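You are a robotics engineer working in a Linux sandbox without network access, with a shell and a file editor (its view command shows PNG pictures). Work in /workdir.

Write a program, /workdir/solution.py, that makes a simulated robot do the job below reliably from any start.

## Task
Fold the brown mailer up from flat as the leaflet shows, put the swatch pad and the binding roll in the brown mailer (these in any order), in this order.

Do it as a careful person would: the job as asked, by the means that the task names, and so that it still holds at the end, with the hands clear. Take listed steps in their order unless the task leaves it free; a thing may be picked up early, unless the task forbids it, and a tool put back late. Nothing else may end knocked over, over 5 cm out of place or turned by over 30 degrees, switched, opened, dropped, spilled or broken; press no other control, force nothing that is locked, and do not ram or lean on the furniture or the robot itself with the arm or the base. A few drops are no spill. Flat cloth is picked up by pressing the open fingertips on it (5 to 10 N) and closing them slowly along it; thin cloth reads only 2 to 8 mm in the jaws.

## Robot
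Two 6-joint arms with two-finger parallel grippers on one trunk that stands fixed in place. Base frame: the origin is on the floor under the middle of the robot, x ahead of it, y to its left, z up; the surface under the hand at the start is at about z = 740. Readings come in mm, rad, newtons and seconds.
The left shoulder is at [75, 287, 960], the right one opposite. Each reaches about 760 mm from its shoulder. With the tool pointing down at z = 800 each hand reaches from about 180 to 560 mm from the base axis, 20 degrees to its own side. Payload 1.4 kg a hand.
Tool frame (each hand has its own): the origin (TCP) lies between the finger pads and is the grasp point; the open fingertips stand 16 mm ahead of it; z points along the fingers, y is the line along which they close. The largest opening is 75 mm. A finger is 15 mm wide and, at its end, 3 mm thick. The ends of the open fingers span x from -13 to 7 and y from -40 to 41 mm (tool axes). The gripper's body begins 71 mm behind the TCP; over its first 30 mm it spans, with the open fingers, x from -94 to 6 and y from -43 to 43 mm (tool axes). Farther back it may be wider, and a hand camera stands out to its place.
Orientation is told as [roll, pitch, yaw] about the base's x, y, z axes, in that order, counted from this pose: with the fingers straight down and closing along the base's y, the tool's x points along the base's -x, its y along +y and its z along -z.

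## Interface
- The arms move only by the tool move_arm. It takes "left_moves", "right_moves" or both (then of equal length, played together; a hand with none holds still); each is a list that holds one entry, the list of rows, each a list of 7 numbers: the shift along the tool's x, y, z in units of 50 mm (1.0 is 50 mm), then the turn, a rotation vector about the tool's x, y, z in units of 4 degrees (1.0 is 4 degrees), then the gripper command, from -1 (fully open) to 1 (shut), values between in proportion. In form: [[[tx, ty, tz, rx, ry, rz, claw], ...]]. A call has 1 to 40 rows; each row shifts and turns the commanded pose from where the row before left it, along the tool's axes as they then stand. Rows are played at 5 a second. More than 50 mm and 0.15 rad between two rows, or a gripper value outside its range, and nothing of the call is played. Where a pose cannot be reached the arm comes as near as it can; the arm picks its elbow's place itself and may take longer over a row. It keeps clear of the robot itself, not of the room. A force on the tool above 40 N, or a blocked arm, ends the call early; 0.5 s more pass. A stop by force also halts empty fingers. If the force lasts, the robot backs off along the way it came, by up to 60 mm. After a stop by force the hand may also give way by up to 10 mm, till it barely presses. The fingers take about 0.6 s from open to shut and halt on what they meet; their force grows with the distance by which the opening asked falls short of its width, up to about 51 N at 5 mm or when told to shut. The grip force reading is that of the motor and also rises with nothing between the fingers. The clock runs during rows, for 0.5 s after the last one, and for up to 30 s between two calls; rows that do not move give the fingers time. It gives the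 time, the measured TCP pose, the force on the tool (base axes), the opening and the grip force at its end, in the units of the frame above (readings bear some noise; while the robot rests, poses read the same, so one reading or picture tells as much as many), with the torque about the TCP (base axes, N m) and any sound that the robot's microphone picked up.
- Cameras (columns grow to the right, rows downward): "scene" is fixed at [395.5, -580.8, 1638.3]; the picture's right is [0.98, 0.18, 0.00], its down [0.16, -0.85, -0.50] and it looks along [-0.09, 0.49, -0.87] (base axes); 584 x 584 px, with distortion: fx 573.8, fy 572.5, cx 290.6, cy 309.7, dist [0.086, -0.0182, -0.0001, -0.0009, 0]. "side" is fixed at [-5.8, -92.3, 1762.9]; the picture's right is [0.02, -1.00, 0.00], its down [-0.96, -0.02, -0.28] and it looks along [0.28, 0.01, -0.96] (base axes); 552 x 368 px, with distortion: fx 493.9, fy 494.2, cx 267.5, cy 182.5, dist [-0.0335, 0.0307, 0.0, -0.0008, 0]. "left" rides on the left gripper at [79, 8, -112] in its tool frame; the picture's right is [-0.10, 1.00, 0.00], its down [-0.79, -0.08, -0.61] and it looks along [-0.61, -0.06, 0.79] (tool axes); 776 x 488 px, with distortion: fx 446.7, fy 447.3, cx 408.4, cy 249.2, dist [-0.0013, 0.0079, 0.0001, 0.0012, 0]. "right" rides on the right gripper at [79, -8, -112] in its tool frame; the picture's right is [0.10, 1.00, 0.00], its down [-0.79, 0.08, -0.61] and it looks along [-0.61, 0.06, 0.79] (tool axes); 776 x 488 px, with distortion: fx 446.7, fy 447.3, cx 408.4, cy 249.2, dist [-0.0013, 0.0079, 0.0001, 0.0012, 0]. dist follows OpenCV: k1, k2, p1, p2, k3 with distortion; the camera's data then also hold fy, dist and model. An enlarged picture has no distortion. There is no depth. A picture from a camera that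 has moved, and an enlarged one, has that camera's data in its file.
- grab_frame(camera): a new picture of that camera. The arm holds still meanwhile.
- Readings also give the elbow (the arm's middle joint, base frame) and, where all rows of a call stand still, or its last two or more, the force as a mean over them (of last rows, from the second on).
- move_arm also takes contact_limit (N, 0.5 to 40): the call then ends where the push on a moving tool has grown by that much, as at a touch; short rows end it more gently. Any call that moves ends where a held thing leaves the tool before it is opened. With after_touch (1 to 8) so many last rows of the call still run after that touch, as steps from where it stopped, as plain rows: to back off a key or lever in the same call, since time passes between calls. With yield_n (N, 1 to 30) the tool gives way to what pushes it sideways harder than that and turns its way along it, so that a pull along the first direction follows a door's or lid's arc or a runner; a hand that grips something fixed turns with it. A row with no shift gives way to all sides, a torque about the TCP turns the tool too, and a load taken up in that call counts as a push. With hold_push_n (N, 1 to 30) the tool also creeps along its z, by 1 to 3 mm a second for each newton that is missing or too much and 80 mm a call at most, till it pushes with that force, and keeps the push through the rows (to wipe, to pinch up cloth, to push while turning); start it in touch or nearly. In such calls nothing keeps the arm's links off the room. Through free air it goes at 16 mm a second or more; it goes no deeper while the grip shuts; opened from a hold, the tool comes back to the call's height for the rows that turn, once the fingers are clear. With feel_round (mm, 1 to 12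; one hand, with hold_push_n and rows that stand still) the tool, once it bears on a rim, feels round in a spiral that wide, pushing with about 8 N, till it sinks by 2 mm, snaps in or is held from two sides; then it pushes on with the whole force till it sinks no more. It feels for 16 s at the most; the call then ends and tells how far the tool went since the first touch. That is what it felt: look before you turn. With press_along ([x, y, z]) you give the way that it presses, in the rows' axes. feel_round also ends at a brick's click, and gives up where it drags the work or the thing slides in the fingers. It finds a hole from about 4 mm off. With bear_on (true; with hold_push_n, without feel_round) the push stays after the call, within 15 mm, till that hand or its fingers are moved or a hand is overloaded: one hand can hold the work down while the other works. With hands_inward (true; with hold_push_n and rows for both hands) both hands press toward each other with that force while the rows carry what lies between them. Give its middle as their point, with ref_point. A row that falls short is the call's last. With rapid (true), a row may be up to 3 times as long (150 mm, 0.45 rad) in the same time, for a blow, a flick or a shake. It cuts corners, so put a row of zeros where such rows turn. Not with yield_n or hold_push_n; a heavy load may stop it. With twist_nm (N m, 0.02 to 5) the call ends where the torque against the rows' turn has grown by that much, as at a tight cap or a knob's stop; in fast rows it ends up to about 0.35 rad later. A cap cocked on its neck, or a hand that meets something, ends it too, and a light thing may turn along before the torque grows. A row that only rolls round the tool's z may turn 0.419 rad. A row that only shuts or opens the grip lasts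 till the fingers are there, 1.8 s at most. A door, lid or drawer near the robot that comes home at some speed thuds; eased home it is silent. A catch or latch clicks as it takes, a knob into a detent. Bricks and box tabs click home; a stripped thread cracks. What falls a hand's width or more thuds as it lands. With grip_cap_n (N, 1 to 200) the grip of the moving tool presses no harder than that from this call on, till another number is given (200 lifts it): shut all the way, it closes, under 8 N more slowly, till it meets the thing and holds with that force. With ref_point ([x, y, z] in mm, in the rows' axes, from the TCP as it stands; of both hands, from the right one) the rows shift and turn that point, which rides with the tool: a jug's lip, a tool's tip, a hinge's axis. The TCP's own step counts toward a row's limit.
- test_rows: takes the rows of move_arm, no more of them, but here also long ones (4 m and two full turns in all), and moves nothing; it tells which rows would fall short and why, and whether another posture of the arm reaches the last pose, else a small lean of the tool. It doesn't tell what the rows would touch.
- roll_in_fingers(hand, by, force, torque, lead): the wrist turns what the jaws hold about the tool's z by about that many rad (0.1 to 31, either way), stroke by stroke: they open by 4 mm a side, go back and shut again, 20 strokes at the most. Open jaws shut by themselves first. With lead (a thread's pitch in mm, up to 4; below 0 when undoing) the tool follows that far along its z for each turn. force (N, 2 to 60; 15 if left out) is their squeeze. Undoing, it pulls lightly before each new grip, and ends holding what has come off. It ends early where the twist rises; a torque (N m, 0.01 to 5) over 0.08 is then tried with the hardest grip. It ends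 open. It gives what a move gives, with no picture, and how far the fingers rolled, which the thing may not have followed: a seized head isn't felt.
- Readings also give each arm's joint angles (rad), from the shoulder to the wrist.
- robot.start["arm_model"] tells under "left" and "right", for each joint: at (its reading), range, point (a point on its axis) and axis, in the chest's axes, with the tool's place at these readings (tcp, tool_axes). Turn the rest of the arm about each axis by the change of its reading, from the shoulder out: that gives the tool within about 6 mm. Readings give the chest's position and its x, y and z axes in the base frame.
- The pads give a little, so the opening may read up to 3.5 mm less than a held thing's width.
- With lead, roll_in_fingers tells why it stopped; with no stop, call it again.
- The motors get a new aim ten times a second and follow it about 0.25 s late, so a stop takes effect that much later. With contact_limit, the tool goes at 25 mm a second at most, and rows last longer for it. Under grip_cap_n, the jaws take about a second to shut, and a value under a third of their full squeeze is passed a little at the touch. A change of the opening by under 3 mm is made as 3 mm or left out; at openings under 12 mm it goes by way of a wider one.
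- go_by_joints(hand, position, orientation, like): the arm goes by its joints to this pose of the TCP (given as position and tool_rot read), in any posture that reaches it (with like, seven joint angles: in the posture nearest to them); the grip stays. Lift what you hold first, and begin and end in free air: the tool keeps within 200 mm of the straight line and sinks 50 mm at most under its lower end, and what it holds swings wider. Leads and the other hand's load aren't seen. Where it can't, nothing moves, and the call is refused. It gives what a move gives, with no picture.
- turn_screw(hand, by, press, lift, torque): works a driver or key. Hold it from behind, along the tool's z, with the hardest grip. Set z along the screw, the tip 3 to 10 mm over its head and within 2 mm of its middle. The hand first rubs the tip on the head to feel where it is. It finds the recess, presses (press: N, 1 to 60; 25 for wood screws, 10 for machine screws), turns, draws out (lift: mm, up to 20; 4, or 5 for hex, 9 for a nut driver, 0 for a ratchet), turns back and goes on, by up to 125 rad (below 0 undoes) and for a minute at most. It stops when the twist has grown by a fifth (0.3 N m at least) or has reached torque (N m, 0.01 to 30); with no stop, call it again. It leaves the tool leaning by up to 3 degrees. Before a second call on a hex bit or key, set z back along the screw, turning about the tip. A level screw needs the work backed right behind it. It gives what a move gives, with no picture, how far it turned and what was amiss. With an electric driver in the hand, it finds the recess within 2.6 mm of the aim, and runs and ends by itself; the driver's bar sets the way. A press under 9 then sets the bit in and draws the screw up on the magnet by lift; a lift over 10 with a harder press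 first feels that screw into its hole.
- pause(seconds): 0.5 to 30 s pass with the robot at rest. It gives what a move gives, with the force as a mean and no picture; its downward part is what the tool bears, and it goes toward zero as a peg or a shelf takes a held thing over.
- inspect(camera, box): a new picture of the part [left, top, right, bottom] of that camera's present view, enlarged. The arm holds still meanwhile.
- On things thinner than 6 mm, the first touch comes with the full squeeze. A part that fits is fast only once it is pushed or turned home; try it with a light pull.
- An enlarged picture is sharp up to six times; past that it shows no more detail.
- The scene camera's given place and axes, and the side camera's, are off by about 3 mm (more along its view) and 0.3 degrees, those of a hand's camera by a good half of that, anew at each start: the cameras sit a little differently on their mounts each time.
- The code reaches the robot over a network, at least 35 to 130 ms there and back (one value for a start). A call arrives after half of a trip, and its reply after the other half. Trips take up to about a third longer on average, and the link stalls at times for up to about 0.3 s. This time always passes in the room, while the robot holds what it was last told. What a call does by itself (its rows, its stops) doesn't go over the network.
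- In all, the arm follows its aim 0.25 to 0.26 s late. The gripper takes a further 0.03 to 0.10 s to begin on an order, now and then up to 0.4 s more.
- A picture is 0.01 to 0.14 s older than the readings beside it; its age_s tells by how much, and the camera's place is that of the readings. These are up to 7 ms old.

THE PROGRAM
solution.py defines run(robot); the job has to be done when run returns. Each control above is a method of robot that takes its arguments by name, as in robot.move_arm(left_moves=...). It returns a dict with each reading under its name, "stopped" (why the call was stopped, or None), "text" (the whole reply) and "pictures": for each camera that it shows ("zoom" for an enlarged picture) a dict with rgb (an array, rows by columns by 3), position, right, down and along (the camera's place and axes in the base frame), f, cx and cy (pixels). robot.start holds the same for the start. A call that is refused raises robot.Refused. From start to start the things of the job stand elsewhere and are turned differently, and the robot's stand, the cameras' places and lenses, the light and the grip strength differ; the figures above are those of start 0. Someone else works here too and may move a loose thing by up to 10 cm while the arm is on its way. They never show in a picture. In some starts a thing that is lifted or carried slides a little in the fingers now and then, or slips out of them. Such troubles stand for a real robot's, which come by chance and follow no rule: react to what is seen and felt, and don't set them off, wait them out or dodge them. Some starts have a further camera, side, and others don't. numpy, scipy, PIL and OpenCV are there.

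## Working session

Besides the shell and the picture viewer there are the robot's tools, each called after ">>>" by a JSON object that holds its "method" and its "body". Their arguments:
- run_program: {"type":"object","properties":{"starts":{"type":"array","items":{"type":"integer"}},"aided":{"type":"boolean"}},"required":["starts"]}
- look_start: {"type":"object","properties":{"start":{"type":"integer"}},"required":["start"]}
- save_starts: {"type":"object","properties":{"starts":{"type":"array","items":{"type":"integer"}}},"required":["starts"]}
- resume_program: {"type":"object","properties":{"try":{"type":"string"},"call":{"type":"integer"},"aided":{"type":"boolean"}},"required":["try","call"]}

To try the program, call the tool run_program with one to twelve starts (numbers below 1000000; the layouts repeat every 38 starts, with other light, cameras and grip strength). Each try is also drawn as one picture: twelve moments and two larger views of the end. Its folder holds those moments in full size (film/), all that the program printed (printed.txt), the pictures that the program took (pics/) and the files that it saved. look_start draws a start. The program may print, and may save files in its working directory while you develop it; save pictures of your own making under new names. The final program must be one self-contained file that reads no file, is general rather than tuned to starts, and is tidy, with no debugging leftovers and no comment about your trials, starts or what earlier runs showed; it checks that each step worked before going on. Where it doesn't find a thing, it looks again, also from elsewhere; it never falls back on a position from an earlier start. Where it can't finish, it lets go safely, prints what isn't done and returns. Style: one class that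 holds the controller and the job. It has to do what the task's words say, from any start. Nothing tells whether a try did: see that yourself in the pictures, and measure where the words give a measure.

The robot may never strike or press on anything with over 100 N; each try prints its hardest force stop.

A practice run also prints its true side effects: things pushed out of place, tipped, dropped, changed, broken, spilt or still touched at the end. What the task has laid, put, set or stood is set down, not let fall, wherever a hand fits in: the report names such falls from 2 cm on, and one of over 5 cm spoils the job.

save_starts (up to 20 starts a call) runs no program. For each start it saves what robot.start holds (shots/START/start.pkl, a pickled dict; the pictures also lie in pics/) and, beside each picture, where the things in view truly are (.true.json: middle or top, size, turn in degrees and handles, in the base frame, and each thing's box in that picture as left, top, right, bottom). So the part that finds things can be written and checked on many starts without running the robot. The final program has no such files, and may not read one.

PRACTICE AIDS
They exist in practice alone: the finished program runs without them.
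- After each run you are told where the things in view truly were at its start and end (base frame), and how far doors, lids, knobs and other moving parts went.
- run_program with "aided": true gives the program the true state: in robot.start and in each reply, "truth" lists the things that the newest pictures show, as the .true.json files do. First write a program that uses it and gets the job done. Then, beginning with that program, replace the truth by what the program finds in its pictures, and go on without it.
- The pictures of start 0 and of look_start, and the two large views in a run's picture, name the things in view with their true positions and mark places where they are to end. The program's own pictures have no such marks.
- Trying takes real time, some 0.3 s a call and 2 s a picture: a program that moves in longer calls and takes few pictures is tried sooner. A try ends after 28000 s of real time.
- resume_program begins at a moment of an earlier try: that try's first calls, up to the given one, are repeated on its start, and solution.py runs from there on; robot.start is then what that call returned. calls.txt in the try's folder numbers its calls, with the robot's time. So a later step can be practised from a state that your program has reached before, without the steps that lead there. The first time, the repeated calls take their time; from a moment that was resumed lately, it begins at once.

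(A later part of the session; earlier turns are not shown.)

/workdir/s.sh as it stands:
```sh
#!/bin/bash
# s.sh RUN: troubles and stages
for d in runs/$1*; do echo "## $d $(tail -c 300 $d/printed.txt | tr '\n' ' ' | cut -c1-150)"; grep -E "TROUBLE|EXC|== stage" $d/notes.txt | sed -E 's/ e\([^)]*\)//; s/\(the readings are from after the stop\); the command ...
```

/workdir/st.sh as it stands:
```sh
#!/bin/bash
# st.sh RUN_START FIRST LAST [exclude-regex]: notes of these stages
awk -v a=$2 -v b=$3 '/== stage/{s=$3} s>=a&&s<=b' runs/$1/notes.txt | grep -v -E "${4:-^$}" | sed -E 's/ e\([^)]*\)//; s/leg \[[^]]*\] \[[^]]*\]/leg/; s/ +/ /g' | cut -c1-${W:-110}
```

>>> {"method": "run_program", "body": {"starts": [231,242,240,230], "aided": true}}

```text
start 231: the program ran to its end; ended at 1166 s after 701 calls; force stops 0; side effects: none; picture: runs/151_start231/film.png
truly, at the start (base frame, mm): brown mailer middle [420.0, 154.0, 741.0], turned -78.0 degrees; swatch pad middle [478.0, -136.0, 752.0], turned 47.0 degrees; brown mailer inside top [423.0, 155.0, 743.0], turned -78.0 degrees; binding roll middle [319.0, -153.0, 756.0], turned -172.0 degrees; tray middle [439.0, -335.0, 767.0], turned -90.0 degrees; cloth middle [430.0, -679.0, 741.0], its own corners [[295.0, -492.0, 741.0], [296.0, -852.0, 742.0], [556.0, -861.0, 741.0], [556.0, -501.0, 741.0]], 100% lying open; brown mailer left inner wall middle [378.0, 346.0, 741.0], turned to 0.0 degrees (shut 90.0, open 0.0); green tag middle [605.0, -520.0, 780.0], turned -90.0 degrees; brown mailer left wall top middle [385.0, 315.0, 741.0], turned to 0.0 degrees (shut 90.0, open 0.0); brown mailer left front ear middle [303.0, 260.0, 741.0], turned to -0.0 degrees (shut 90.0, open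 0.0); brown mailer left outer wall middle [392.0, 284.0, 741.0], turned to 0.0 degrees (shut 90.0, open 0.0); red tag middle [665.0, -520.0, 780.0], turned -90.0 degrees; brown mailer left back ear middle [482.0, 299.0, 741.0], turned to 0.0 degrees (shut 90.0, open 0.0); keeper bar middle [602.0, -725.0, 748.0], turned -90.0 degrees; brown mailer front wall middle [329.0, 135.0, 741.0], turned to 0.0 degrees (shut 90.0, open 0.0); keeper bar middle [654.0, -725.0, 748.0], turned -90.0 degrees
truly, at the end (base frame, mm): brown mailer middle [438.0, 116.0, 741.0], turned -78.0 degrees; swatch pad middle [445.0, 83.0, 755.0], turned 13.0 degrees; brown mailer inside top [442.0, 117.0, 743.0], turned -78.0 degrees; binding roll middle [430.0, 158.0, 759.0], turned -84.0 degrees; brown mailer right lid wing middle [525.0, 19.0, 864.0], turned to 0.0 degrees (shut 90.0, open 0.0); brown mailer right wall top middle [459.0, 18.0, 799.0], turned to 94.0 degrees (shut 90.0, open 0.0); brown mailer right outer wall middle [460.0, 15.0, 771.0], turned to 89.5 degrees (shut 90.0, open 0.0); brown mailer right front ear middle [424.0, 11.0, 770.0], turned to 89.6 degrees (shut 90.0, open 0.0); brown mailer right inner wall middle [458.0, 22.0, 770.0], turned to 85.3 degrees (shut 90.0, open 0.0); brown mailer right back ear middle [494.0, 26.0, 769.0], turned to 89.6 degrees (shut 90.0, open 0.0); brown mailer lid middle [502.0, 130.0, 862.0], turned to -0.1 degrees (shut 90.0, open 0.0); brown mailer tuck flap middle [502.0, 130.0, 950.0], turned to -0.0 degrees (shut 90.0, open 0.0); brown mailer front wall middle [375.0, 103.0, 770.0], turned to 89.4 degrees (shut 90.0, open 0.0); brown mailer back wall middle [501.0, 129.0, 771.0], turned to 89.6 degrees (shut 90.0, open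 0.0); brown mailer left lid wing middle [476.0, 240.0, 864.0], turned to 5.3 degrees (shut 90.0, open 0.0); brown mailer left wall top middle [417.0, 214.0, 799.0], turned to 92.2 degrees (shut 90.0, open 0.0)
truly, parts that move: brown mailer left inner wall turns from 90 (shut) to 0 (open) degrees: 0 at the start, -0.1 to 110.3 on the way, 87.1 at the end; brown mailer left wall top turns from 90 (shut) to 0 (open) degrees: 0 at the start, -0.1 to 97.9 on the way, 92.2 at the end; brown mailer left front ear turns from 90 (shut) to 0 (open) degrees: -0 at the start, -24.2 to 156.4 on the way, 89.6 at the end; brown mailer left outer wall turns from 90 (shut) to 0 (open) degrees: 0 at the start, -0.1 to 91.3 on the way, 89.5 at the end; brown mailer left back ear turns from 90 (shut) to 0 (open) degrees: 0 at the start, -54 to 159.3 on the way, 89.6 at the end; brown mailer front wall turns from 90 (shut) to 0 (open) degrees: 0 at the start, 0 to 144.9 on the way, 89.4 at the end; brown mailer right front ear turns from 90 (shut) to 0 (open) degrees: -0 at the start, -24.2 to 150.8 on the way, 89.6 at the end; brown mailer right wall top turns from 90 (shut) to 0 (open) degrees: 0 at the start, -0.1 to 99 on the way, 94 at the end

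start 242: the program ran to its end; ended at 1316 s after 807 calls; force stops 3, the hardest at 42 N; side effects: none; picture: runs/151_start242/film.png
truly, at the start (base frame, mm): brown mailer middle [280.0, 227.0, 741.0], turned -80.0 degrees; swatch pad middle [390.0, -61.0, 752.0], turned 25.0 degrees; brown mailer inside top [284.0, 228.0, 743.0], turned -80.0 degrees; binding roll middle [257.0, -72.0, 756.0], turned 16.0 degrees; tray middle [339.0, -335.0, 767.0], turned -90.0 degrees; brown mailer left outer wall middle [257.0, 357.0, 741.0], turned to -0.0 degrees (shut 90.0, open 0.0); brown mailer left back ear middle [348.0, 369.0, 741.0], turned to 0.0 degrees (shut 90.0, open 0.0); brown mailer left wall top middle [251.0, 389.0, 741.0], turned to 0.0 degrees (shut 90.0, open 0.0); brown mailer left inner wall middle [246.0, 421.0, 741.0], turned to 0.0 degrees (shut 90.0, open 0.0); brown mailer back wall middle [372.0, 243.0, 741.0], turned to -0.0 degrees (shut 90.0, open 0.0); brown mailer left front ear middle [167.0, 337.0, 741.0], turned to -0.0 degrees (shut 90.0, open 0.0); brown mailer left lid wing middle [444.0, 371.0, 741.0], turned to 0.0 degrees (shut 90.0, open 0.0); green tag middle [505.0, -520.0, 780.0], turned -90.0 degrees; brown mailer front wall middle [189.0, 211.0, 741.0], turned to 0.0 degrees (shut 90.0, open 0.0); brown mailer lid middle [462.0, 259.0, 741.0], turned to 0.0 degrees (shut 90.0, open 0.0); red tag middle [565.0, -520.0, 780.0], turned -90.0 degrees
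truly, at the end (base frame, mm): brown mailer middle [413.0, 133.0, 741.0], turned -79.0 degrees; swatch pad middle [418.0, 101.0, 755.0], turned 8.0 degrees; brown mailer inside top [417.0, 134.0, 743.0], turned -79.0 degrees; binding roll middle [404.0, 175.0, 759.0], turned -19.0 degrees; brown mailer right lid wing middle [500.0, 34.0, 864.0], turned to 0.1 degrees (shut 90.0, open 0.0); brown mailer right wall top middle [431.0, 35.0, 799.0], turned to 92.9 degrees (shut 90.0, open 0.0); brown mailer right outer wall middle [432.0, 31.0, 771.0], turned to 89.5 degrees (shut 90.0, open 0.0); brown mailer right front ear middle [396.0, 28.0, 770.0], turned to 89.6 degrees (shut 90.0, open 0.0); brown mailer right inner wall middle [430.0, 39.0, 771.0], turned to 86.4 degrees (shut 90.0, open 0.0); brown mailer right back ear middle [466.0, 41.0, 770.0], turned to 89.6 degrees (shut 90.0, open 0.0); brown mailer tuck flap middle [482.0, 146.0, 950.0], turned to 0.3 degrees (shut 90.0, open 0.0); brown mailer lid middle [479.0, 146.0, 862.0], turned to -1.8 degrees (shut 90.0, open 0.0); brown mailer front wall middle [350.0, 121.0, 770.0], turned to 89.4 degrees (shut 90.0, open 0.0); brown mailer left lid wing middle [456.0, 257.0, 864.0], turned to 5.9 degrees (shut 90.0, open 0.0); brown mailer back wall middle [476.0, 145.0, 771.0], turned to 89.4 degrees (shut 90.0, open 0.0); brown mailer left wall top middle [394.0, 232.0, 799.0], turned to 92.3 degrees (shut 90.0, open 0.0)
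truly, parts that move: brown mailer left outer wall turns from 90 (shut) to 0 (open) degrees: -0 at the start, -0 to 91.4 on the way, 89.5 at the end; brown mailer left back ear turns from 90 (shut) to 0 (open) degrees: 0 at the start, -49.8 to 153.1 on the way, 89.6 at the end; brown mailer left wall top turns from 90 (shut) to 0 (open) degrees: 0 at the start, 0 to 98.2 on the way, 92.3 at the end; brown mailer left inner wall turns from 90 (shut) to 0 (open) degrees: 0 at the start, 0 to 110.7 on the way, 87 at the end; brown mailer back wall turns from 90 (shut) to 0 (open) degrees: -0 at the start, -0.1 to 152.2 on the way, 89.4 at the end; brown mailer left front ear turns from 90 (shut) to 0 (open) degrees: -0 at the start, -58.5 to 157.3 on the way, 89.6 at the end; brown mailer left lid wing turns from 90 (shut) to 0 (open) degrees: 0 at the start, -0.1 to 12.7 on the way, 5.9 at the end; brown mailer front wall turns from 90 (shut) to 0 (open) degrees: 0 at the start, 0 to 154.7 on the way, 89.4 at the end

start 240: the program ran to its end; ended at 1333 s after 844 calls; force stops 0; side effects: none; picture: runs/151_start240/film.png
truly, at the start (base frame, mm): brown mailer middle [407.0, 208.0, 741.0], turned -99.0 degrees; swatch pad middle [334.0, -90.0, 752.0], turned -18.0 degrees; brown mailer inside top [411.0, 207.0, 743.0], turned -99.0 degrees; binding roll middle [503.0, -10.0, 756.0], turned -69.0 degrees; brown mailer front wall middle [315.0, 221.0, 741.0], turned to 0.0 degrees (shut 90.0, open 0.0); brown mailer left front ear middle [335.0, 348.0, 741.0], turned to -0.0 degrees (shut 90.0, open 0.0); brown mailer left outer wall middle [426.0, 339.0, 741.0], turned to 0.0 degrees (shut 90.0, open 0.0); brown mailer right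 front ear middle [297.0, 94.0, 741.0], turned to -0.0 degrees (shut 90.0, open 0.0); brown mailer left wall top middle [431.0, 371.0, 741.0], turned to 0.0 degrees (shut 90.0, open 0.0); brown mailer right outer wall middle [387.0, 77.0, 741.0], turned to 0.0 degrees (shut 90.0, open 0.0); tray middle [389.0, -285.0, 767.0], turned -90.0 degrees; brown mailer back wall middle [499.0, 194.0, 741.0], turned to -0.0 degrees (shut 90.0, open 0.0); brown mailer left inner wall middle [436.0, 402.0, 741.0], turned to 0.0 degrees (shut 90.0, open 0.0); brown mailer right wall top middle [382.0, 45.0, 741.0], turned to 0.0 degrees (shut 90.0, open 0.0); brown mailer left back ear middle [516.0, 321.0, 741.0], turned to 0.0 degrees (shut 90.0, open 0.0); brown mailer right inner wall middle [377.0, 13.0, 741.0], turned to 0.0 degrees (shut 90.0, open 0.0)
truly, at the end (base frame, mm): brown mailer middle [442.0, 136.0, 741.0], turned -81.0 degrees; swatch pad middle [448.0, 102.0, 755.0], turned 10.0 degrees; brown mailer inside top [446.0, 136.0, 743.0], turned -81.0 degrees; binding roll middle [433.0, 177.0, 759.0], turned 14.0 degrees; brown mailer right lid wing middle [524.0, 34.0, 864.0], turned to 0.0 degrees (shut 90.0, open 0.0); brown mailer right wall top middle [458.0, 37.0, 799.0], turned to 92.6 degrees (shut 90.0, open 0.0); brown mailer right outer wall middle [459.0, 34.0, 771.0], turned to 89.5 degrees (shut 90.0, open 0.0); brown mailer right front ear middle [423.0, 31.0, 770.0], turned to 89.6 degrees (shut 90.0, open 0.0); brown mailer right inner wall middle [458.0, 41.0, 771.0], turned to 86.7 degrees (shut 90.0, open 0.0); brown mailer right back ear middle [493.0, 43.0, 769.0], turned to 89.6 degrees (shut 90.0, open 0.0); brown mailer lid middle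 [506.0, 146.0, 862.0], turned to -0.0 degrees (shut 90.0, open 0.0); brown mailer tuck flap middle [507.0, 146.0, 950.0], turned to -0.0 degrees (shut 90.0, open 0.0); brown mailer front wall middle [379.0, 125.0, 770.0], turned to 89.4 degrees (shut 90.0, open 0.0); brown mailer back wall middle [506.0, 146.0, 771.0], turned to 89.5 degrees (shut 90.0, open 0.0); brown mailer left lid wing middle [488.0, 258.0, 864.0], turned to 0.5 degrees (shut 90.0, open 0.0); brown mailer left wall top middle [426.0, 235.0, 799.0], turned to 92.3 degrees (shut 90.0, open 0.0)
truly, parts that move: brown mailer front wall turns from 90 (shut) to 0 (open) degrees: 0 at the start, -0.6 to 145.8 on the way, 89.4 at the end; brown mailer left front ear turns from 90 (shut) to 0 (open) degrees: -0 at the start, -26.6 to 154.8 on the way, 89.6 at the end; brown mailer left outer wall turns from 90 (shut) to 0 (open) degrees: 0 at the start, 0 to 91.1 on the way, 89.5 at the end; brown mailer right front ear turns from 90 (shut) to 0 (open) degrees: -0 at the start, -26.6 to 149.4 on the way, 89.6 at the end; brown mailer left wall top turns from 90 (shut) to 0 (open) degrees: 0 at the start, 0 to 98.8 on the way, 92.3 at the end; brown mailer right outer wall turns from 90 (shut) to 0 (open) degrees: 0 at the start, 0 to 90.5 on the way, 89.5 at the end; brown mailer back wall turns from 90 (shut) to 0 (open) degrees: -0 at the start, -0.1 to 152.1 on the way, 89.5 at the end; brown mailer left inner wall turns from 90 (shut) to 0 (open) degrees: 0 at the start, -0.1 to 111.9 on the way, 87 at the end

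start 230: the program ran to its end; ended at 1327 s after 809 calls; force stops 0; side effects: none; picture: runs/151_start230/film.png
truly, at the start (base frame, mm): brown mailer middle [390.0, 191.0, 741.0], turned -112.0 degrees; swatch pad middle [408.0, -158.0, 752.0], turned 127.0 degrees; brown mailer inside top [394.0, 190.0, 743.0], turned -112.0 degrees; binding roll middle [303.0, -205.0, 756.0], turned 27.0 degrees; brown mailer front wall middle [304.0, 227.0, 741.0], turned to 0.0 degrees (shut 90.0, open 0.0); tray middle [389.0, -385.0, 767.0], turned -90.0 degrees; brown mailer right front ear middle [256.0, 108.0, 741.0], turned to -0.0 degrees (shut 90.0, open 0.0); brown mailer left front ear middle [354.0, 345.0, 741.0], turned to -0.0 degrees (shut 90.0, open 0.0); brown mailer right outer wall middle [340.0, 69.0, 741.0], turned to 0.0 degrees (shut 90.0, open 0.0); brown mailer left outer wall middle [441.0, 314.0, 741.0], turned to -0.0 degrees (shut 90.0, open 0.0); brown mailer back wall middle [476.0, 156.0, 741.0], turned to -0.0 degrees (shut 90.0, open 0.0); brown mailer right wall top middle [328.0, 39.0, 741.0], turned to 0.0 degrees (shut 90.0, open 0.0); brown mailer left wall top middle [453.0, 344.0, 741.0], turned to 0.0 degrees (shut 90.0, open 0.0); green tag middle [555.0, -570.0, 780.0], turned -90.0 degrees; brown mailer right back ear middle [426.0, 38.0, 741.0], turned to 0.0 degrees (shut 90.0, open 0.0); brown mailer right inner wall middle [315.0, 10.0, 741.0], turned to 0.0 degrees (shut 90.0, open 0.0)
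truly, at the end (base frame, mm): brown mailer middle [432.0, 113.0, 741.0], turned -85.0 degrees; swatch pad middle [424.0, 72.0, 755.0], turned -177.0 degrees; brown mailer inside top [436.0, 114.0, 743.0], turned -85.0 degrees; binding roll middle [422.0, 153.0, 759.0], turned 18.0 degrees; brown mailer right lid wing middle [507.0, 6.0, 864.0], turned to -0.7 degrees (shut 90.0, open 0.0); brown mailer right wall top middle [440.0, 13.0, 800.0], turned to 87.3 degrees (shut 90.0, open 0.0); brown mailer right outer wall middle [441.0, 10.0, 771.0], turned to 89.5 degrees (shut 90.0, open 0.0); brown mailer right front ear middle [405.0, 10.0, 770.0], turned to 89.6 degrees (shut 90.0, open 0.0); brown mailer right inner wall middle [440.0, 17.0, 771.0], turned to 92.0 degrees (shut 90.0, open 0.0); brown mailer right back ear middle [476.0, 17.0, 770.0], turned to 89.6 degrees (shut 90.0, open 0.0); brown mailer lid middle [496.0, 119.0, 862.0], turned to 0.0 degrees (shut 90.0, open 0.0); brown mailer tuck flap middle [497.0, 119.0, 950.0], turned to 0.0 degrees (shut 90.0, open 0.0); brown mailer front wall middle [368.0, 108.0, 770.0], turned to 89.4 degrees (shut 90.0, open 0.0); brown mailer back wall middle [496.0, 119.0, 771.0], turned to 89.5 degrees (shut 90.0, open 0.0); brown mailer left lid wing middle [487.0, 232.0, 864.0], turned to 0.5 degrees (shut 90.0, open 0.0); brown mailer left wall top middle [423.0, 213.0, 800.0], turned to 84.8 degrees (shut 90.0, open 0.0)
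truly, parts that move: brown mailer front wall turns from 90 (shut) to 0 (open) degrees: 0 at the start, -1.2 to 148.4 on the way, 89.4 at the end; brown mailer right front ear turns from 90 (shut) to 0 (open) degrees: -0 at the start, -34.8 to 150 on the way, 89.6 at the end; brown mailer left front ear turns from 90 (shut) to 0 (open) degrees: -0 at the start, -34.8 to 154.3 on the way, 89.6 at the end; brown mailer right outer wall turns from 90 (shut) to 0 (open) degrees: 0 at the start, 0 to 90.9 on the way, 89.5 at the end; brown mailer left outer wall turns from 90 (shut) to 0 (open) degrees: -0 at the start, -0 to 91.1 on the way, 89.5 at the end; brown mailer back wall turns from 90 (shut) to 0 (open) degrees: -0 at the start, -0.2 to 155.4 on the way, 89.5 at the end; brown mailer right wall top turns from 90 (shut) to 0 (open) degrees: 0 at the start, -0.2 to 99.5 on the way, 87.3 at the end; brown mailer left wall top turns from 90 (shut) to 0 (open) degrees: 0 at the start, 0 to 98.8 on the way, 84.8 at the end
```

```bash
cd /workdir; ./s.sh 151; W=115 ./st.sh 151_start231 12 15 'saw|leg|true|hold:|slid' | head -64; for s in 231 242 240 230; do grep -E "held:|up108|look[0-9]+ .*[LR]o:[1-9]" runs/151_start$s/notes.txt | grep -E "[LR]t|[LR]o" | cut -c1-110 | grep -v "(-1.,[0-9]*,6.)" | sed -E 's/ e\([^)]*\)//' | head -12; echo; done
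```

```text
## runs/151_start230 
  s2 [248] the finger does not catch the rim of the front wall: l(-89,64,83) g70/0   
  last stage 25 at 1326.8
## runs/151_start231 
  last stage 25 at 1166.1
## runs/151_start240 
  s20 [1098] the tabs of the right side do not click home: r(-71,218,149) g0/44  M[2 3 0] 
  s20 [1161] the tabs of the right side do not click home: r(-71,219,150) g0/44 Ri=67 M[ 3 -3  0] 
  last stage 25 at 1332.8
## runs/151_start242 
  s15 [836]  (stopped in row 3 (left hand):  at 42 N ): l(-13,112,67) g13/0 Lbe=100 Lt=7 Lfe=100  
  s15 [874]  (stopped in row 3 (left hand):  at 42 N ): l(-15,112,67) g13/0 Lbe=98 Lt=7 Lfe=105  
  s20 [1136]  (stopped in row 2 (left hand):  at 40 N ): r(-12,95,27) g22/1 Ri=73 Rt=88 Ro=89 M[ 2 -2 -2] 
  last stage 25 at 1316.2
== stage 12 at 617.8
[621] look49 n91 a0.96 back:77/77: l(-50,204,136) F(-2,1,0) g0/39 
[651] look50 n56 a0.82 back:92/91: l(-49,204,134) F(-1,0,0) g0/39 back=91 Lw=6 lid=1 
== stage 13 at 654.5
[658] look51 n76 a0.99 front:79/79: l(-35,204,134) F(1,-1,0) g75/0 
[686] look52 n69 a1.00 front:87/87: l(-43,202,135) F(0,-1,0) g75/0 front=87 
== stage 14 at 689.2
[690] look53 n152 a0.97 Lo:2/0 Lt:1/-0: l(-69,218,150) F(-2,-1,1) g75/0 
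[693] look54 n28 a0.92 : l(-12,188,100) F(0,1,2) g75/0 
[701] rim 3.4: l(-14,200,12) F(2,15,11) g75/0 
[702] rim 4.2: l(-14,200,11) F(0,15,10) g75/0 
[703] rim 4.9: l(-14,200,12) F(-1,14,8) g75/0 
[704] lift3 8: l(-15,196,14) F(0,10,-2) g75/1 
[705] lift6 8: l(-14,195,17) F(0,9,-2) g75/0 Lo=2 
[706] lift12 7: l(-14,194,22) F(0,11,0) g75/0 Li=3 Lt=3 
[707] lift22 7: l(-14,191,33) F(-1,11,2) g75/0 Li=11 Lt=11 Lo=-0 
[708] lift31 6: l(-14,186,43) F(-1,11,4) g75/0 Li=18 Lt=15 back=88 
[709] lift38 5: l(-14,180,52) F(1,9,6) g75/0 Li=29 
[710] lift43 4: l(-13,175,57) F(0,8,5) g75/0 Li=40 Lt=12 
[711] lift47 0: l(-13,167,62) F(-3,6,6) g75/0 Li=50 M[ 0 -2 -1] 
[716] held: l(-14,164,63) F(-1,5,8) g75/0 Li=56 Lt=7 
[718] free: l(-14,214,59) F(-2,-1,0) g75/0 Li=28 Lt=0 
[725] under 3.7: l(-15,178,35) F(1,0,1) g75/0 
[726] up196: l(-15,160,40) F(0,2,-1) g75/0 Li=33 Lt=2 Lo=3 
[728] up178: l(-14,147,51) F(1,4,-3) g75/0 Li=37 Lt=4 Lo=12 
[729] up168: l(-14,138,63) F(1,5,0) g75/0 Lo=25 
[731] up152: l(-13,121,81) F(1,4,1) g75/0 Lo=47 
[732] up130: l(-13,97,94) F(1,2,1) g75/0 Li=32 Lo=72 
[734] up108: l(-14,74,99) F(0,1,-1) g75/0 Lo=90 
[744] look55 n197 a0.98 Lo:48/90 Lt:22/1: l(-73,219,148) F(3,0,0) g75/0 Li=29 Lt=1 
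== stage 15 at 743.7
[746] look56 n197 a0.98 : l(-69,220,149) F(-2,0,0) g75/0 
[751] 160,50: l(-11,161,48) F(1,0,-1) g14/0 Lo=49 
[753] 128,56: l(-12,122,62) F(1,2,5) g14/2 Lo=85 
[754] 108,65: l(-13,113,66) F(-3,8,15) g13/0 Lt=4 Lfe=97 Lo=91 Lbe=98 
[755] 103,65: l(-10,117,66) F(-3,17,18) g12/0 Lt=19 Lfe=113 Lbe=117 
[756] 100,62: l(-9,110,64) F(-2,12,25) g13/0 Li=17 Lt=82 
[758] 98,60: l(-11,108,62) F(-1,9,28) g13/0 Li=14 Lt=85 Lbe=115 
[762] held: l(-11,108,62) F(-1,8,26) g13/0 Lbe=113 
[764] 108,68: l(-11,111,68) F(3,0,1) g14/0 Li=24 Lt=54 Lfe=94 Lo=87 Lbe=96 
[765] 103,68: l(-11,104,67) F(0,7,3) g14/3 Li=26 Lt=57 Lo=91 
[766] 100,65: l(-9,100,67) F(-1,7,20) g14/1 Lt=66 
[767] 98,63: l(-11,98,65) F(-1,4,25) g14/0 Lt=71 
[772] held: l(-11,98,65) F(-1,3,26) g14/0 
[773] 108,71: l(-11,111,71) F(0,-1,2) g14/0 Lt=57 Lo=76 
[774] 103,71: l(-13,92,73) F(-2,1,1) g14/0 Lt=54 Lo=89 
[775] 110,76: l(-13,114,75) F(-1,0,0) g14/0 Li=33 Lt=59 Lo=63 
[778] 175,85: l(-10,180,83) F(-2,-1,-1) g14/0 Li=30 Lt=49 Lo=52 
[781] 150,66: l(-12,170,42) F(1,0,-1) g66/0 
[783] 122,74: l(-12,140,51) F(1,1,-1) g66/0 Lo=59 
[784] 104,77: l(-12,119,58) F(1,2,0) g59/0 Lt=52 Lo=68 
[786] 86,76: l(-12,99,62) F(2,1,-1) g50/0 Lo=79 
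[787] 68,70: l(-12,89,57) F(-1,6,2) g44/2 Li=32 Lt=57 Lo=91 
[789] 67,59: l(-11,88,50) F(2,2,0) g41/1 Li=38 Lt=71 
[791] 69,43: l(-11,89,40) F(-1,3,4) g36/1 Li=47 Lt=85 
[792] 73,30: l(-12,91,32) F(-2,3,2) g32/2 Lt=97 Lbe=94 
[793] 85,23: l(-12,95,28) F(-3,2,16) g23/11 Li=60 Lfe=92 
[797] pinch: l(-10,101,29) F(0,4,14) g9/54 Li=108 Lt=72 Lfe=90 Lbe=90 
[801] regrip: l(-10,101,28) F(-1,1,1) g9/26 Li=110 Lt=70 back=87 
[816] press14: l(-8,95,65) F(0,1,16) g0/42 Li=89 Lt=92 
[818] press22: l(-10,97,63) F(0,1,24) g0/42 Li=86 Lt=94 
[822] look57 n143 a1.00 : l(-69,218,149) F(0,0,-1) g0/42 
[690] look53 n152 a0.97 Lo:2/0 Lt:1/-0: l(-69,218,150) F(-2,-1,1) g75/0   
[734] up108: l(-14,74,99) F(0,1,-1) g75/0 Lo=90  
[744] look55 n197 a0.98 Lo:48/90 Lt:22/1: l(-73,219,148) F(3,0,0) g75/0 Li=29 Lt=1  
[888] look63 n199 a0.98 Ro:1/0 Rt:-0/-0: r(-70,218,150) F(2,-1,0) g75/0   
[932] up108: r(-13,75,100) F(-2,2,0) g75/0 Ro=83 back=88  
[942] look65 n206 a0.96 Ro:45/84 Rt:25/7: r(-71,220,150) F(-1,1,-1) g75/0 Rt=7 Ri=28  

[810] up108: l(-15,75,99) F(0,2,0) g75/0 Lo=89  
[820] look58 n209 a0.98 Lo:48/89 Lt:19/5: l(-68,220,151) F(2,1,0) g75/0 Lt=5 Li=21  
[1057] up108: r(-16,75,99) F(-4,2,1) g75/0 Ro=85  
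[1067] look73 n200 a0.97 Ro:45/86 Rt:23/4: r(-72,220,149) F(-1,1,-1) g75/0 Ri=27 Rt=4  

[806] up108: l(-15,76,98) F(3,3,0) g75/0 Lo=87  
[816] look59 n205 a0.95 Lo:47/48 Lt:19/8: l(-71,221,148) F(2,1,1) g75/0 Lo=48 Lt=8 Li=19  
[940] look66 n205 a0.99 Ro:1/0 Rt:-1/-0: r(-70,218,150) F(2,-1,0) g75/0   
[964] held: r(-9,140,59) F(-1,3,1) g75/0 Ro=4 Rt=14 Ri=57  
[985] up108: r(-10,70,102) F(-3,3,2) g75/0 Ro=82 Rt=10 Ri=48  
[995] look68 n216 a0.97 Ro:43/82 Rt:27/4: r(-73,219,152) F(-2,2,-1) g75/0 Rt=4 Ri=32  

[908] up108: l(-15,76,99) F(3,2,-1) g75/0 Lo=86  
[918] look65 n202 a0.98 Lo:46/86 Lt:20/6: l(-69,220,151) F(3,0,0) g74/0 Lt=6 Li=21  
[1061] look72 n202 a0.99 Ro:1/0 Rt:-1/-0: r(-70,219,151) F(1,-1,0) g75/0   
[1111] up108: r(-17,74,97) F(-3,2,0) g75/0 Ro=88  
[1121] look74 n196 a0.98 Ro:47/88 Rt:20/5: r(-71,220,151) F(-2,1,-1) g75/0 Rt=5 Ri=21  
```

```bash
cd /workdir; grep -A200 "== stage 15" runs/151_start242/notes.txt | grep -B200 "== stage 16" | grep -vE "saw|leg|true|hold:|slid|look" | cut -c1-100 | head -34; echo;  W=100 ./st.sh 151_start240 20 20 'saw|leg|true|hold:|slid:|look' | head -62
```

```text
== stage 15 at 820.1
[828] 160,50: l(-13,162,50) e(-1,-3,2) F(1,1,0) g13/0 Lo=49  
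[830] 128,56: l(-12,124,62) e(0,-9,7) F(1,3,5) g13/1 Lo=80  
[831] 108,63: l(-13,112,65) e(-1,-2,3) F(-1,5,8) g13/0 Lo=90  
[832] 103,63: l(-12,111,66) e(0,2,3) F(-1,13,18) g12/0 Lbe=111 Lt=16 Lfe=110  
[833] 100,60: l(-13,111,64) e(-1,4,3) F(-3,13,32) g12/0   
[836] TROUBLE a move ended early (stopped in row 3 (left hand): the force on the tool passed its lim
[866] 160,50: l(-13,163,49) e(-1,-2,2) F(0,1,0) g13/0   
[868] 128,56: l(-14,126,61) e(-2,-7,7) F(1,3,6) g13/1 Lo=78  H(-6,-6,27) 
[869] 108,63: l(-14,113,65) e(-2,-1,3) F(-2,5,8) g13/0 Lo=90  H(-7,-6,28) 
[870] 103,63: l(-14,111,66) e(-2,2,2) F(-4,14,19) g12/0 Lbe=105 Lt=17 Lfe=117  H(-7,-6,27) 
[871] 100,60: l(-14,111,64) e(-2,4,3) F(-5,12,33) g12/0   
[874] TROUBLE a move ended early (stopped in row 3 (left hand): the force on the tool passed its lim
[904] 160,50: l(-13,163,49) e(-1,-2,1) F(0,1,0) g13/0   H(-7,-6,27) 
[905] 128,56: l(-13,125,61) e(-1,-8,7) F(-2,2,4) g13/1 Lo=80  H(-6,-6,28) 
[907] 108,63: l(-14,113,65) e(-2,-1,2) F(-4,6,10) g13/0 Lo=91 Lbe=93 Lt=8 Lfe=97  
[908] 103,63: l(-13,112,66) e(-1,2,3) F(-4,14,20) g12/0 Lbe=102 Lt=19 Lfe=117  H(-7,-6,28) 
[909] 100,60: l(-11,107,63) e(1,0,2) F(-3,9,25) g12/0 Lt=82 Li=16  
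[910] 98,58: l(-12,106,62) e(0,2,2) F(-3,6,28) g12/0 Lt=84 Li=13  H(-6,-6,27) 
[915] held: l(-12,106,62) e(0,2,2) F(-2,6,28) g12/0 Lbe=100 Lt=88 Lfe=109  H(-7,-6,27) 
[916] 108,66: l(-12,113,67) e(0,-1,1) F(2,0,0) g13/0 Lo=84 Lbe=92 Lt=55 Li=16 Lfe=94  H(-7,-6,27) 
[917] 103,66: l(-13,97,69) e(-1,-12,3) F(0,3,3) g13/1 Lo=90 Lt=58 Li=19  
[919] 110,76: l(-12,116,76) e(0,0,0) F(1,-1,1) g13/0 Lo=70 Lt=54  H(-6,-7,27) 
[921] 175,85: l(-12,181,84) e(0,0,0) F(-2,-1,1) g13/0 Lo=52 Lt=50  
[925] 150,66: l(-12,171,43) e(0,0,0) F(1,1,-1) g66/0   H(-6,-6,27) 
[926] 122,74: l(-13,141,53) e(-1,-1,1) F(2,2,-2) g63/0 Lo=60  H(-6,-6,28) 
[928] 104,77: l(-13,120,59) e(-1,-2,2) F(1,2,-1) g57/0 Lo=71 Lt=52 Li=20  
[929] 86,76: l(-13,100,63) e(-1,-3,3) F(2,1,-1) g50/0 Lo=78 Lt=57 Li=22  
[931] 68,70: l(-13,88,58) e(-1,1,-1) F(-1,4,0) g44/2 Lo=90 Lt=61 Li=24  
[932] 67,59: l(-13,86,53) e(-1,-1,0) F(-1,2,0) g44/1 Lt=74 Li=27  H(-6,-5,27) 
[933] 69,43: l(-13,89,41) e(-1,2,0) F(-2,2,3) g35/1 Lt=94 Li=34  H(-6,-7,27) 
[934] 73,30: l(-12,90,33) e(0,1,1) F(-1,3,4) g32/2 Lt=98 Li=45 back=86  
[936] brush: l(-12,96,27) e(0,0,2) F(1,0,0) g22/2 Lo=89 Lbe=90 Lt=93 Li=69 Lfe=90  
[938] 85,23: l(-12,96,26) e(0,0,1) F(-1,1,3) g22/2   

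== stage 20 at 994.8
[1002] 160,50: r(-11,163,51) F(-1,2,1) g13/0 Ro=45 M[0 3 0] 
[1004] 128,56: r(-11,130,60) F(-3,1,0) g13/0 Ro=69 Ri=34 M[0 3 0] 
[1005] 108,59: r(-10,113,63) F(-4,3,2) g13/0 Ro=87 M[0 3 0] 
[1006] 103,59: r(-12,105,64) F(1,7,11) g13/0 Ro=90 Rt=8 Rbe=90 M[0 3 0] 
[1008] 100,56: r(-12,105,64) F(-1,9,26) g13/0 Rfe=92 Rbe=92 M[0 3 0] 
[1009] 98,54: r(-13,107,60) F(-2,7,27) g13/0 M[0 3 0] 
[1013] held: r(-12,107,60) F(-2,7,27) g13/0 M[0 3 0] 
[1015] 108,62: r(-9,111,64) F(1,0,1) g13/0 Rfe=89 Ro=88 Rt=4 Rbe=90 M[0 3 0] 
[1016] 103,62: r(-12,105,65) F(-2,9,6) g13/0 Ro=90 Rt=7 M[0 3 0] 
[1017] 100,59: r(-12,105,65) F(-3,9,21) g13/0 Rt=10 M[0 3 0] 
[1018] 98,57: r(-12,106,63) F(-2,7,26) g13/0 M[0 3 0] 
[1023] held: r(-12,106,63) F(-1,7,26) g13/0 M[1 3 0] 
[1024] 108,65: r(-10,113,65) F(-2,2,0) g13/0 Ro=86 Rt=4 M[1 3 0] 
[1025] 103,65: r(-13,105,65) F(-3,9,5) g13/0 Ro=90 Rt=8 M[1 3 0] 
[1026] 100,62: r(-13,105,65) F(-1,9,20) g13/0 Rt=12 M[1 3 0] 
[1028] 98,60: r(-12,105,65) F(-1,6,25) g13/0 M[1 3 0] 
[1032] held: r(-12,105,65) F(0,6,25) g13/0 M[1 3 0] 
[1033] 108,68: r(-10,114,67) F(-3,1,0) g13/0 Ro=85 Rt=4 M[1 3 0] 
[1034] 103,68: r(-13,101,70) F(0,4,4) g13/0 Ro=90 Rt=11 Ri=42 M[1 3 0] 
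[1036] 100,65: r(-12,98,67) F(-3,6,12) g13/0 Rt=26 Ri=55 M[1 3 0] 
[1037] 98,63: r(-12,96,58) F(4,-1,6) g18/9 Ro=88 Rt=86 Ri=52 M[1 3 0] 
[1042] held: r(-13,95,56) F(2,0,5) g13/10 Ri=62 M[1 3 0] 
[1044] brush: r(-10,117,76) F(1,-1,0) g12/0 Ro=55 Rt=51 Ri=35 M[1 3 0] 
[1045] 110,76: r(-11,116,76) F(2,-2,0) g12/0 M[1 3 0] 
[1047] 175,85: r(-11,181,84) F(4,-2,-1) g12/0 Ro=52 Rt=48 M[1 3 0] 
[1051] 150,66: r(-12,171,44) F(-2,1,1) g66/0 M[1 3 0] 
[1052] 122,74: r(-12,141,53) F(-1,0,0) g63/0 M[1 3 0] 
[1054] 104,77: r(-11,119,61) F(1,1,0) g57/0 Ro=56 M[1 3 0] 
[1055] 86,76: r(-12,100,63) F(-2,3,0) g50/0 Ro=70 M[1 3 0] 
[1056] 68,70: r(-12,84,62) F(-4,5,1) g44/1 Ro=89 M[1 3 0] 
[1057] 67,59: r(-13,84,53) F(-4,3,1) g44/0 Ro=86 Rt=62 Ri=39 M[1 3 0] 
[1059] 69,43: r(-13,84,42) F(-2,3,3) g36/1 Ro=89 Rt=76 Ri=49 M[1 3 0] 
[1060] 73,30: r(-11,86,34) F(-2,4,1) g33/1 Rt=88 Ri=53 M[1 3 0] 
[1061] 85,23: r(-11,93,30) F(1,-3,6) g20/5 Rt=97 Ri=63 M[1 3 0] 
[1066] pinch: r(-12,91,30) F(-1,5,10) g16/49 Ro=90 Rt=79 Ri=87 M[1 3 0] 
[1073] pinch: r(-15,95,17) F(2,0,3) g8/58 Rt=68 Ri=112 M[2 3 0] 
[1078] regrip: r(-16,94,17) F(2,-1,1) g9/37 M[2 3 0] 
[1079] slide26: r(-18,95,13) F(1,-1,27) g9/36 M[2 3 0] 
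[1093] press14: r(-11,97,64) F(1,-1,16) g0/43 Ri=109 M[2 3 0] 
[1094] press22: r(-13,99,62) F(0,0,23) g0/43 M[2 3 0] 
[1098] TROUBLE the tabs of the right side do not click home: r(-71,218,149) F(3,-2,0) g0/44 M[2 3 0]
[1122] 150,66: r(-13,171,43) F(0,1,0) g66/0 M[ 2 -3 0] 
[1123] 122,74: r(-13,140,53) F(-1,0,0) g63/0 M[ 2 -3 0] 
[1124] 104,77: r(-12,119,61) F(-1,0,0) g57/0 M[ 2 -3 0] 
[1126] 86,76: r(-14,98,64) F(-2,2,2) g50/0 M[ 2 -3 0] 
[1127] 68,70: r(-13,87,60) F(-3,7,1) g45/1 Rt=54 Ri=65 M[ 2 -3 0] 
[1128] 67,59: r(-14,88,50) F(-1,4,0) g43/0 Ro=88 M[ 2 -3 0] 
[1129] 69,43: r(-15,89,39) F(-3,5,3) g37/1 Ro=89 Rt=60 Ri=70 M[ 2 -3 0] 
[1131] 73,30: r(-14,90,31) F(-2,4,1) g32/0 Rt=68 Ri=78 M[ 2 -3 0] 
[1132] 85,23: r(-13,97,26) F(1,-2,1) g20/1 Rt=76 Ri=89 M[ 2 -3 0] 
[1136] pinch: r(-19,100,18) F(-1,3,1) g8/58 Rt=67 Ri=113 M[ 2 -3 0] 
[1141] regrip: r(-21,100,18) F(-1,2,1) g9/38 M[ 2 -3 0] 
[1142] slide26: r(-23,101,13) F(-3,1,26) g9/38 Rt=69 Ri=111 M[ 2 -3 0] 
[1156] press14: r(-12,96,62) F(-2,2,16) g0/43 Ro=52 Rt=52 Ri=68 M[ 2 -3 0] 
[1158] press22: r(-14,97,60) F(-1,0,24) g0/44 Rt=49 Ri=72 M[ 2 -3 0] 
[1161] TROUBLE the tabs of the right side do not click home: r(-71,219,150) F(3,-2,1) g0/44 Ri=67 M[
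[1183] 150,66: r(-13,170,44) F(-2,1,0) g67/0 
[1184] 122,74: r(-13,139,54) F(-1,0,0) g63/0 
[1186] 104,77: r(-13,118,61) F(-2,1,0) g57/0 
[1187] 86,76: r(-13,100,62) F(-1,1,0) g49/0 Ro=75 
[1189] 68,70: r(-13,84,60) F(-3,6,2) g46/0 Ro=90 
```

```bash
cd /workdir && grep -n "def " src/d_job.py && sed -n '/def bend_rim_up/,/def lock_side/p' src/d_job.py
```

```text
3:    def round_lid(self, hand, start, end):
5:        def aside(step):
14:    def fly(self, hand, step):
20:    def park(self, hand):
23:    def review(self, hand, crease=''):
34:    def withdraw(self, hand):
46:    def recover(self):
54:    def hold(self, hand, name):
75:    def near_home(self):
78:    def unhold(self):
88:    def touch_up(self, hand, action, crease, least, hold=None):
97:    def bend(self, hand, action, crease, least, hold=None):
104:    def crease_wall(self, hand, wall):
112:        def step(roll, squeeze=0, push=(0, 0), above=0, slid=0):
118:        def standing():
121:        def regulated(down, wanted):
124:        def feel_for_rim(down):
185:    def crease_front_wall(self):
190:    def overfold(self, hand, wall, v):
208:    def lift_lid(self, hand, wall):
210:        def under(angle, push=2, out=0, above=0):
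233:    def behind_back_wall(angle, push=1.5, out=0):
242:    def push_back_wall(self, hand, last):
249:    def leave_back_wall(self, hand, first):
254:    def raise_back_wall(self, hand, wall):
261:    def square_back_wall(self, hand, wall):
270:    def behind_front_wall(angle, push=5):
275:    def leave_front_wall(self, hand, first):
280:    def lift_front_wall(self, hand, wall):
282:        def tip_at(u, z, push=(0, 0, 0), **more):
286:        def under(angle, push=5):
304:    def get_behind_front_wall(self, hand):
309:    def raise_front_wall(self, hand, wall):
316:    def square_front_wall(self, hand, wall):
325:    def square(self, wall, least):
331:    def turn_ear_in(self, hand, wall, hold):
336:    def fold_ear(self, hand, name):
340:        def on_ear(angle, push=3):
363:    def side_step(self, hand, v, z, roll, opening, finger=0, push=(0, 0), shift=0, least=20,
374:    def bend_rim_up(self, hand):
376:        def step(v, z, *push, **more):
402:    def raise_side(self, hand, outer):
404:        def step(v, z, *push, roll=38, **more):
425:    def trace(self, hand, finger, *path):
432:    def crease_top(self, hand):
447:    def roll_side(self, hand):
457:    def pinch_side(self, hand):
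485:    def press_side(self, hand, shift):
494:    def close_side(self, hand):
    def bend_rim_up(self, hand):
        """Pushes a flat side's rim in and up till its top crease gives."""
        def step(v, z, *push, **more):
            return self.side_step(hand, v, z, 12, JAWS, 1, push or (0, 0), least=14, **more)

        self.travel(hand, step(225, 90))
        self.look(hand)
        table, extra = max(self.land(hand, step(236, 0)), -3), 1.5 * (self.attempt % 3)
        self.move(hand, step(236, table, 0, -6))
        for _ in range(4):
            self.move(hand, step(225, table, -11 - extra, -7, speed=2, rows=3))
            self.note(f'rim {table:.1f}')
            if abs(self.bearing(hand) - 7) < 3:
                break
            table += (self.bearing(hand) - 7) / 5
        low, shift = self.tip(hand)[2], 0
        for z in (3, 6, 12, 22, 31, 38, 43, 47, 50, 53, 56):
            v, force = 163 + np.sqrt(62 ** 2 - z ** 2), np.interp(z, (43, 50), (9, 6.5)) + extra
            self.move(hand, step(v + shift, table + z, -force, 0, rows=2))
            ahead = self.tip(hand, OUTER_TIP)[1] - v
            self.note(f'lift{z} {ahead:.0f}')
            if ahead < shift - 2.1 * force or self.tip(hand)[2] > low + 45.5:
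                break
            if z < 20:
                shift = np.clip(ahead - 3, -20, 0)
        self.wait(4)
        self.note('held')

    def raise_side(self, hand, outer):
        """Gets a fingertip under a side, close to its top crease, and swings the side up."""
        def step(v, z, *push, roll=38, **more):
            return self.side_step(hand, v, z, roll, JAWS, 1, push or (0, 0), least=14, **more)

        self.bend_rim_up(hand)
        self.move(hand, step(222, np.clip(self.tip(hand, OUTER_TIP)[2], 8, 42), roll=20, speed=8),
                  step(245, 35, speed=10))
        self.note('free')
        table = self.level[hand] = self.land(hand, step(240, 0))
        self.move(hand, step(238, table + 4, rows=3), step(214, table + 4, -2, 0, speed=4))
        self.note(f'under {table:.1f}')
        if self.tip(hand, OUTER_TIP)[1] > 219:
            self.move(hand, step(238, table + 5, speed=6))
            raise Trouble('the finger does not get under the side')
        for v, z, *push in ((196, 10, -2, 0), (178, 22, -3, 1), (168, 37, -3, 2), (152, 53, -3, 1),
                            (130, 65, -3, 0), (108, 70, -3, 0)):
            self.move(hand, step(v, table + z, *push, speed=6))
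            self.note(f'up{v}')
        self.wait(5)
        self.move(hand, step(150, 74, speed=12), step(205, 72, speed=14), step(235, 100))
        self.angles.update({outer: 44, f'{hand} top': 20, f'{hand} inner': 7})

    def trace(self, hand, finger, *path):
        """Leads a fingertip across a side: each entry is its v and z, roll, opening and push."""
        for v, z, roll, opening, *push in path:
            self.move(hand,
                      self.side_step(hand, v, z, roll, opening, finger, push, speed=7, rows=3))
            self.note(f'{v},{z:.0f}')

    def crease_top(self, hand):
        """Pushes a side upright, feels up it for its narrow top strip and presses that over."""
        step = partial(self.side_step, hand)
        self.travel(hand, step(230, 92, 40, 13, 1))
        self.move(hand, step(205, 55, 45, 13, -1))
        self.trace(hand, -1, (160, 50, 42, 13, -1, 0), (128, 56, 36, 13, -2, 0))
        for z in np.arange(61, 71, 3) + self.level[hand]:
            self.trace(hand, -1, (108, z, 20, 13, -1, 0), (103, z, 15, 13, -8, -5))
            if self.tip(hand)[1] < 98:
                break
            self.trace(hand, -1, (100, z - 3, 10, 13, -7, -14), (98, z - 5, 5, 13, -4, -18))
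            self.wait(4)
            self.note('held')
        self.trace(hand, -1, (110, 76, 15, 13, 0, 0), (175, 85, 25, 13, 0, 0))

    def roll_side(self, hand):
        """Pushes a side upright between the open fingertips and rolls its inner wall over."""
        step = partial(self.side_step, hand)
        self.move(hand, step(185, 115, 45, self.opening[hand], -1),
                  step(175, 66, 50, 66, -1, rows=4))
        self.trace(hand, -1, (150, 66, 50, 66, 0, 0), (122, 74, 50, 64, -1, 0),
                   (104, 77, 50, 57, -2, 0), (86, 76, 46, 50, -3, 0), (68, 70, 34, 45, -4, -1),
                   (67, 59, 22, 43, -3, -4), (69, 43, 12, 37, -2, -4), (73, 30, 0, 33, -1, -2),
                   (85, 23, 0, 22, 0, 0))

    def pinch_side(self, hand):
        """Squeezes a side shut and draws its inner wall down, so that the tabs enter the slots."""
        for z in (18, 13, 11):
            self.move(hand, Step(self.tip(hand), push=-8 * UP, rows=2))
            self.grip(hand, 0, grip_cap_n=200)
            self.wait(1)
            self.note('pinch')
            if self.width(hand) < 11:
                break
            self.move(hand, Step(self.tip(hand), rows=2))
            self.grip(hand, self.width(hand) + 11)
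            self.move(hand, self.side_step(hand, 99, z, 0, self.opening[hand], speed=5, rows=2))
        if not 6 < self.width(hand) < 11:
            raise Trouble('the side is not between the fingers')
        clicks = self.clicks
        self.move(hand, Step(self.tip(hand), rows=2))
        self.grip(hand, 13)
        self.grip(hand, 6.5, grip_cap_n=26)
        self.note('regrip')
        for cap in (26, 22, 19, 17, 15, 13):
            if self.clicks >= clicks + 2 or self.tip(hand)[2] < 13:
                break
            self.move(hand, Step(self.tip(hand), push=-28 * UP, rows=3), grip_cap_n=cap)
            self.note(f'slide{cap}')
        self.move(hand, Step(self.tip(hand), rows=3))
        self.grip(hand, 26, grip_cap_n=200)
        self.move(hand, self.side_step(hand, 100, 78, 0, 26))

    def press_side(self, hand, shift):
        step = partial(self.side_step, hand, shift=shift)
        self.move(hand, step(100, 78, 0, 0, rows=4))
        self.land(hand, step(99, 62, 0, 0))
        for force in (14, 22):
            self.move(hand, Step(self.tip(hand), push=-force * UP, rows=3))
            self.note(f'press{force}')
        self.move(hand, step(99.5, 66, 0, 0, rows=3), step(100, 82, 0, 0))

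    def close_side(self, hand):
        """Rolls a side shut and presses it down till both its tabs have clicked home."""
        self.hold(OTHER[hand], f'{hand} side')
        self.review(hand)
        if self.angles.get(f'{hand} inner', 0) < 45:
            self.crease_top(hand)
        if self.clicks < 2:
            self.angles.update({f'{hand} outer': 50, f'{hand} top': 37, f'{hand} inner': 70})
            self.roll_side(hand)
            self.pinch_side(hand)
            self.press_side(hand, 0)
            if self.clicks == 1:
                self.press_side(hand, 25)
            self.move(hand, self.side_step(hand, 130, 130, 10, 0))
            self.park(hand)
        if self.clicks < 2:
            raise Trouble(f'the tabs of the {hand} side do not click home')
        self.angles.update({f'{hand} {panel}': 90 for panel in ('outer', 'top', 'inner')},
                           front=88, back=88)
        self.review(hand)
```

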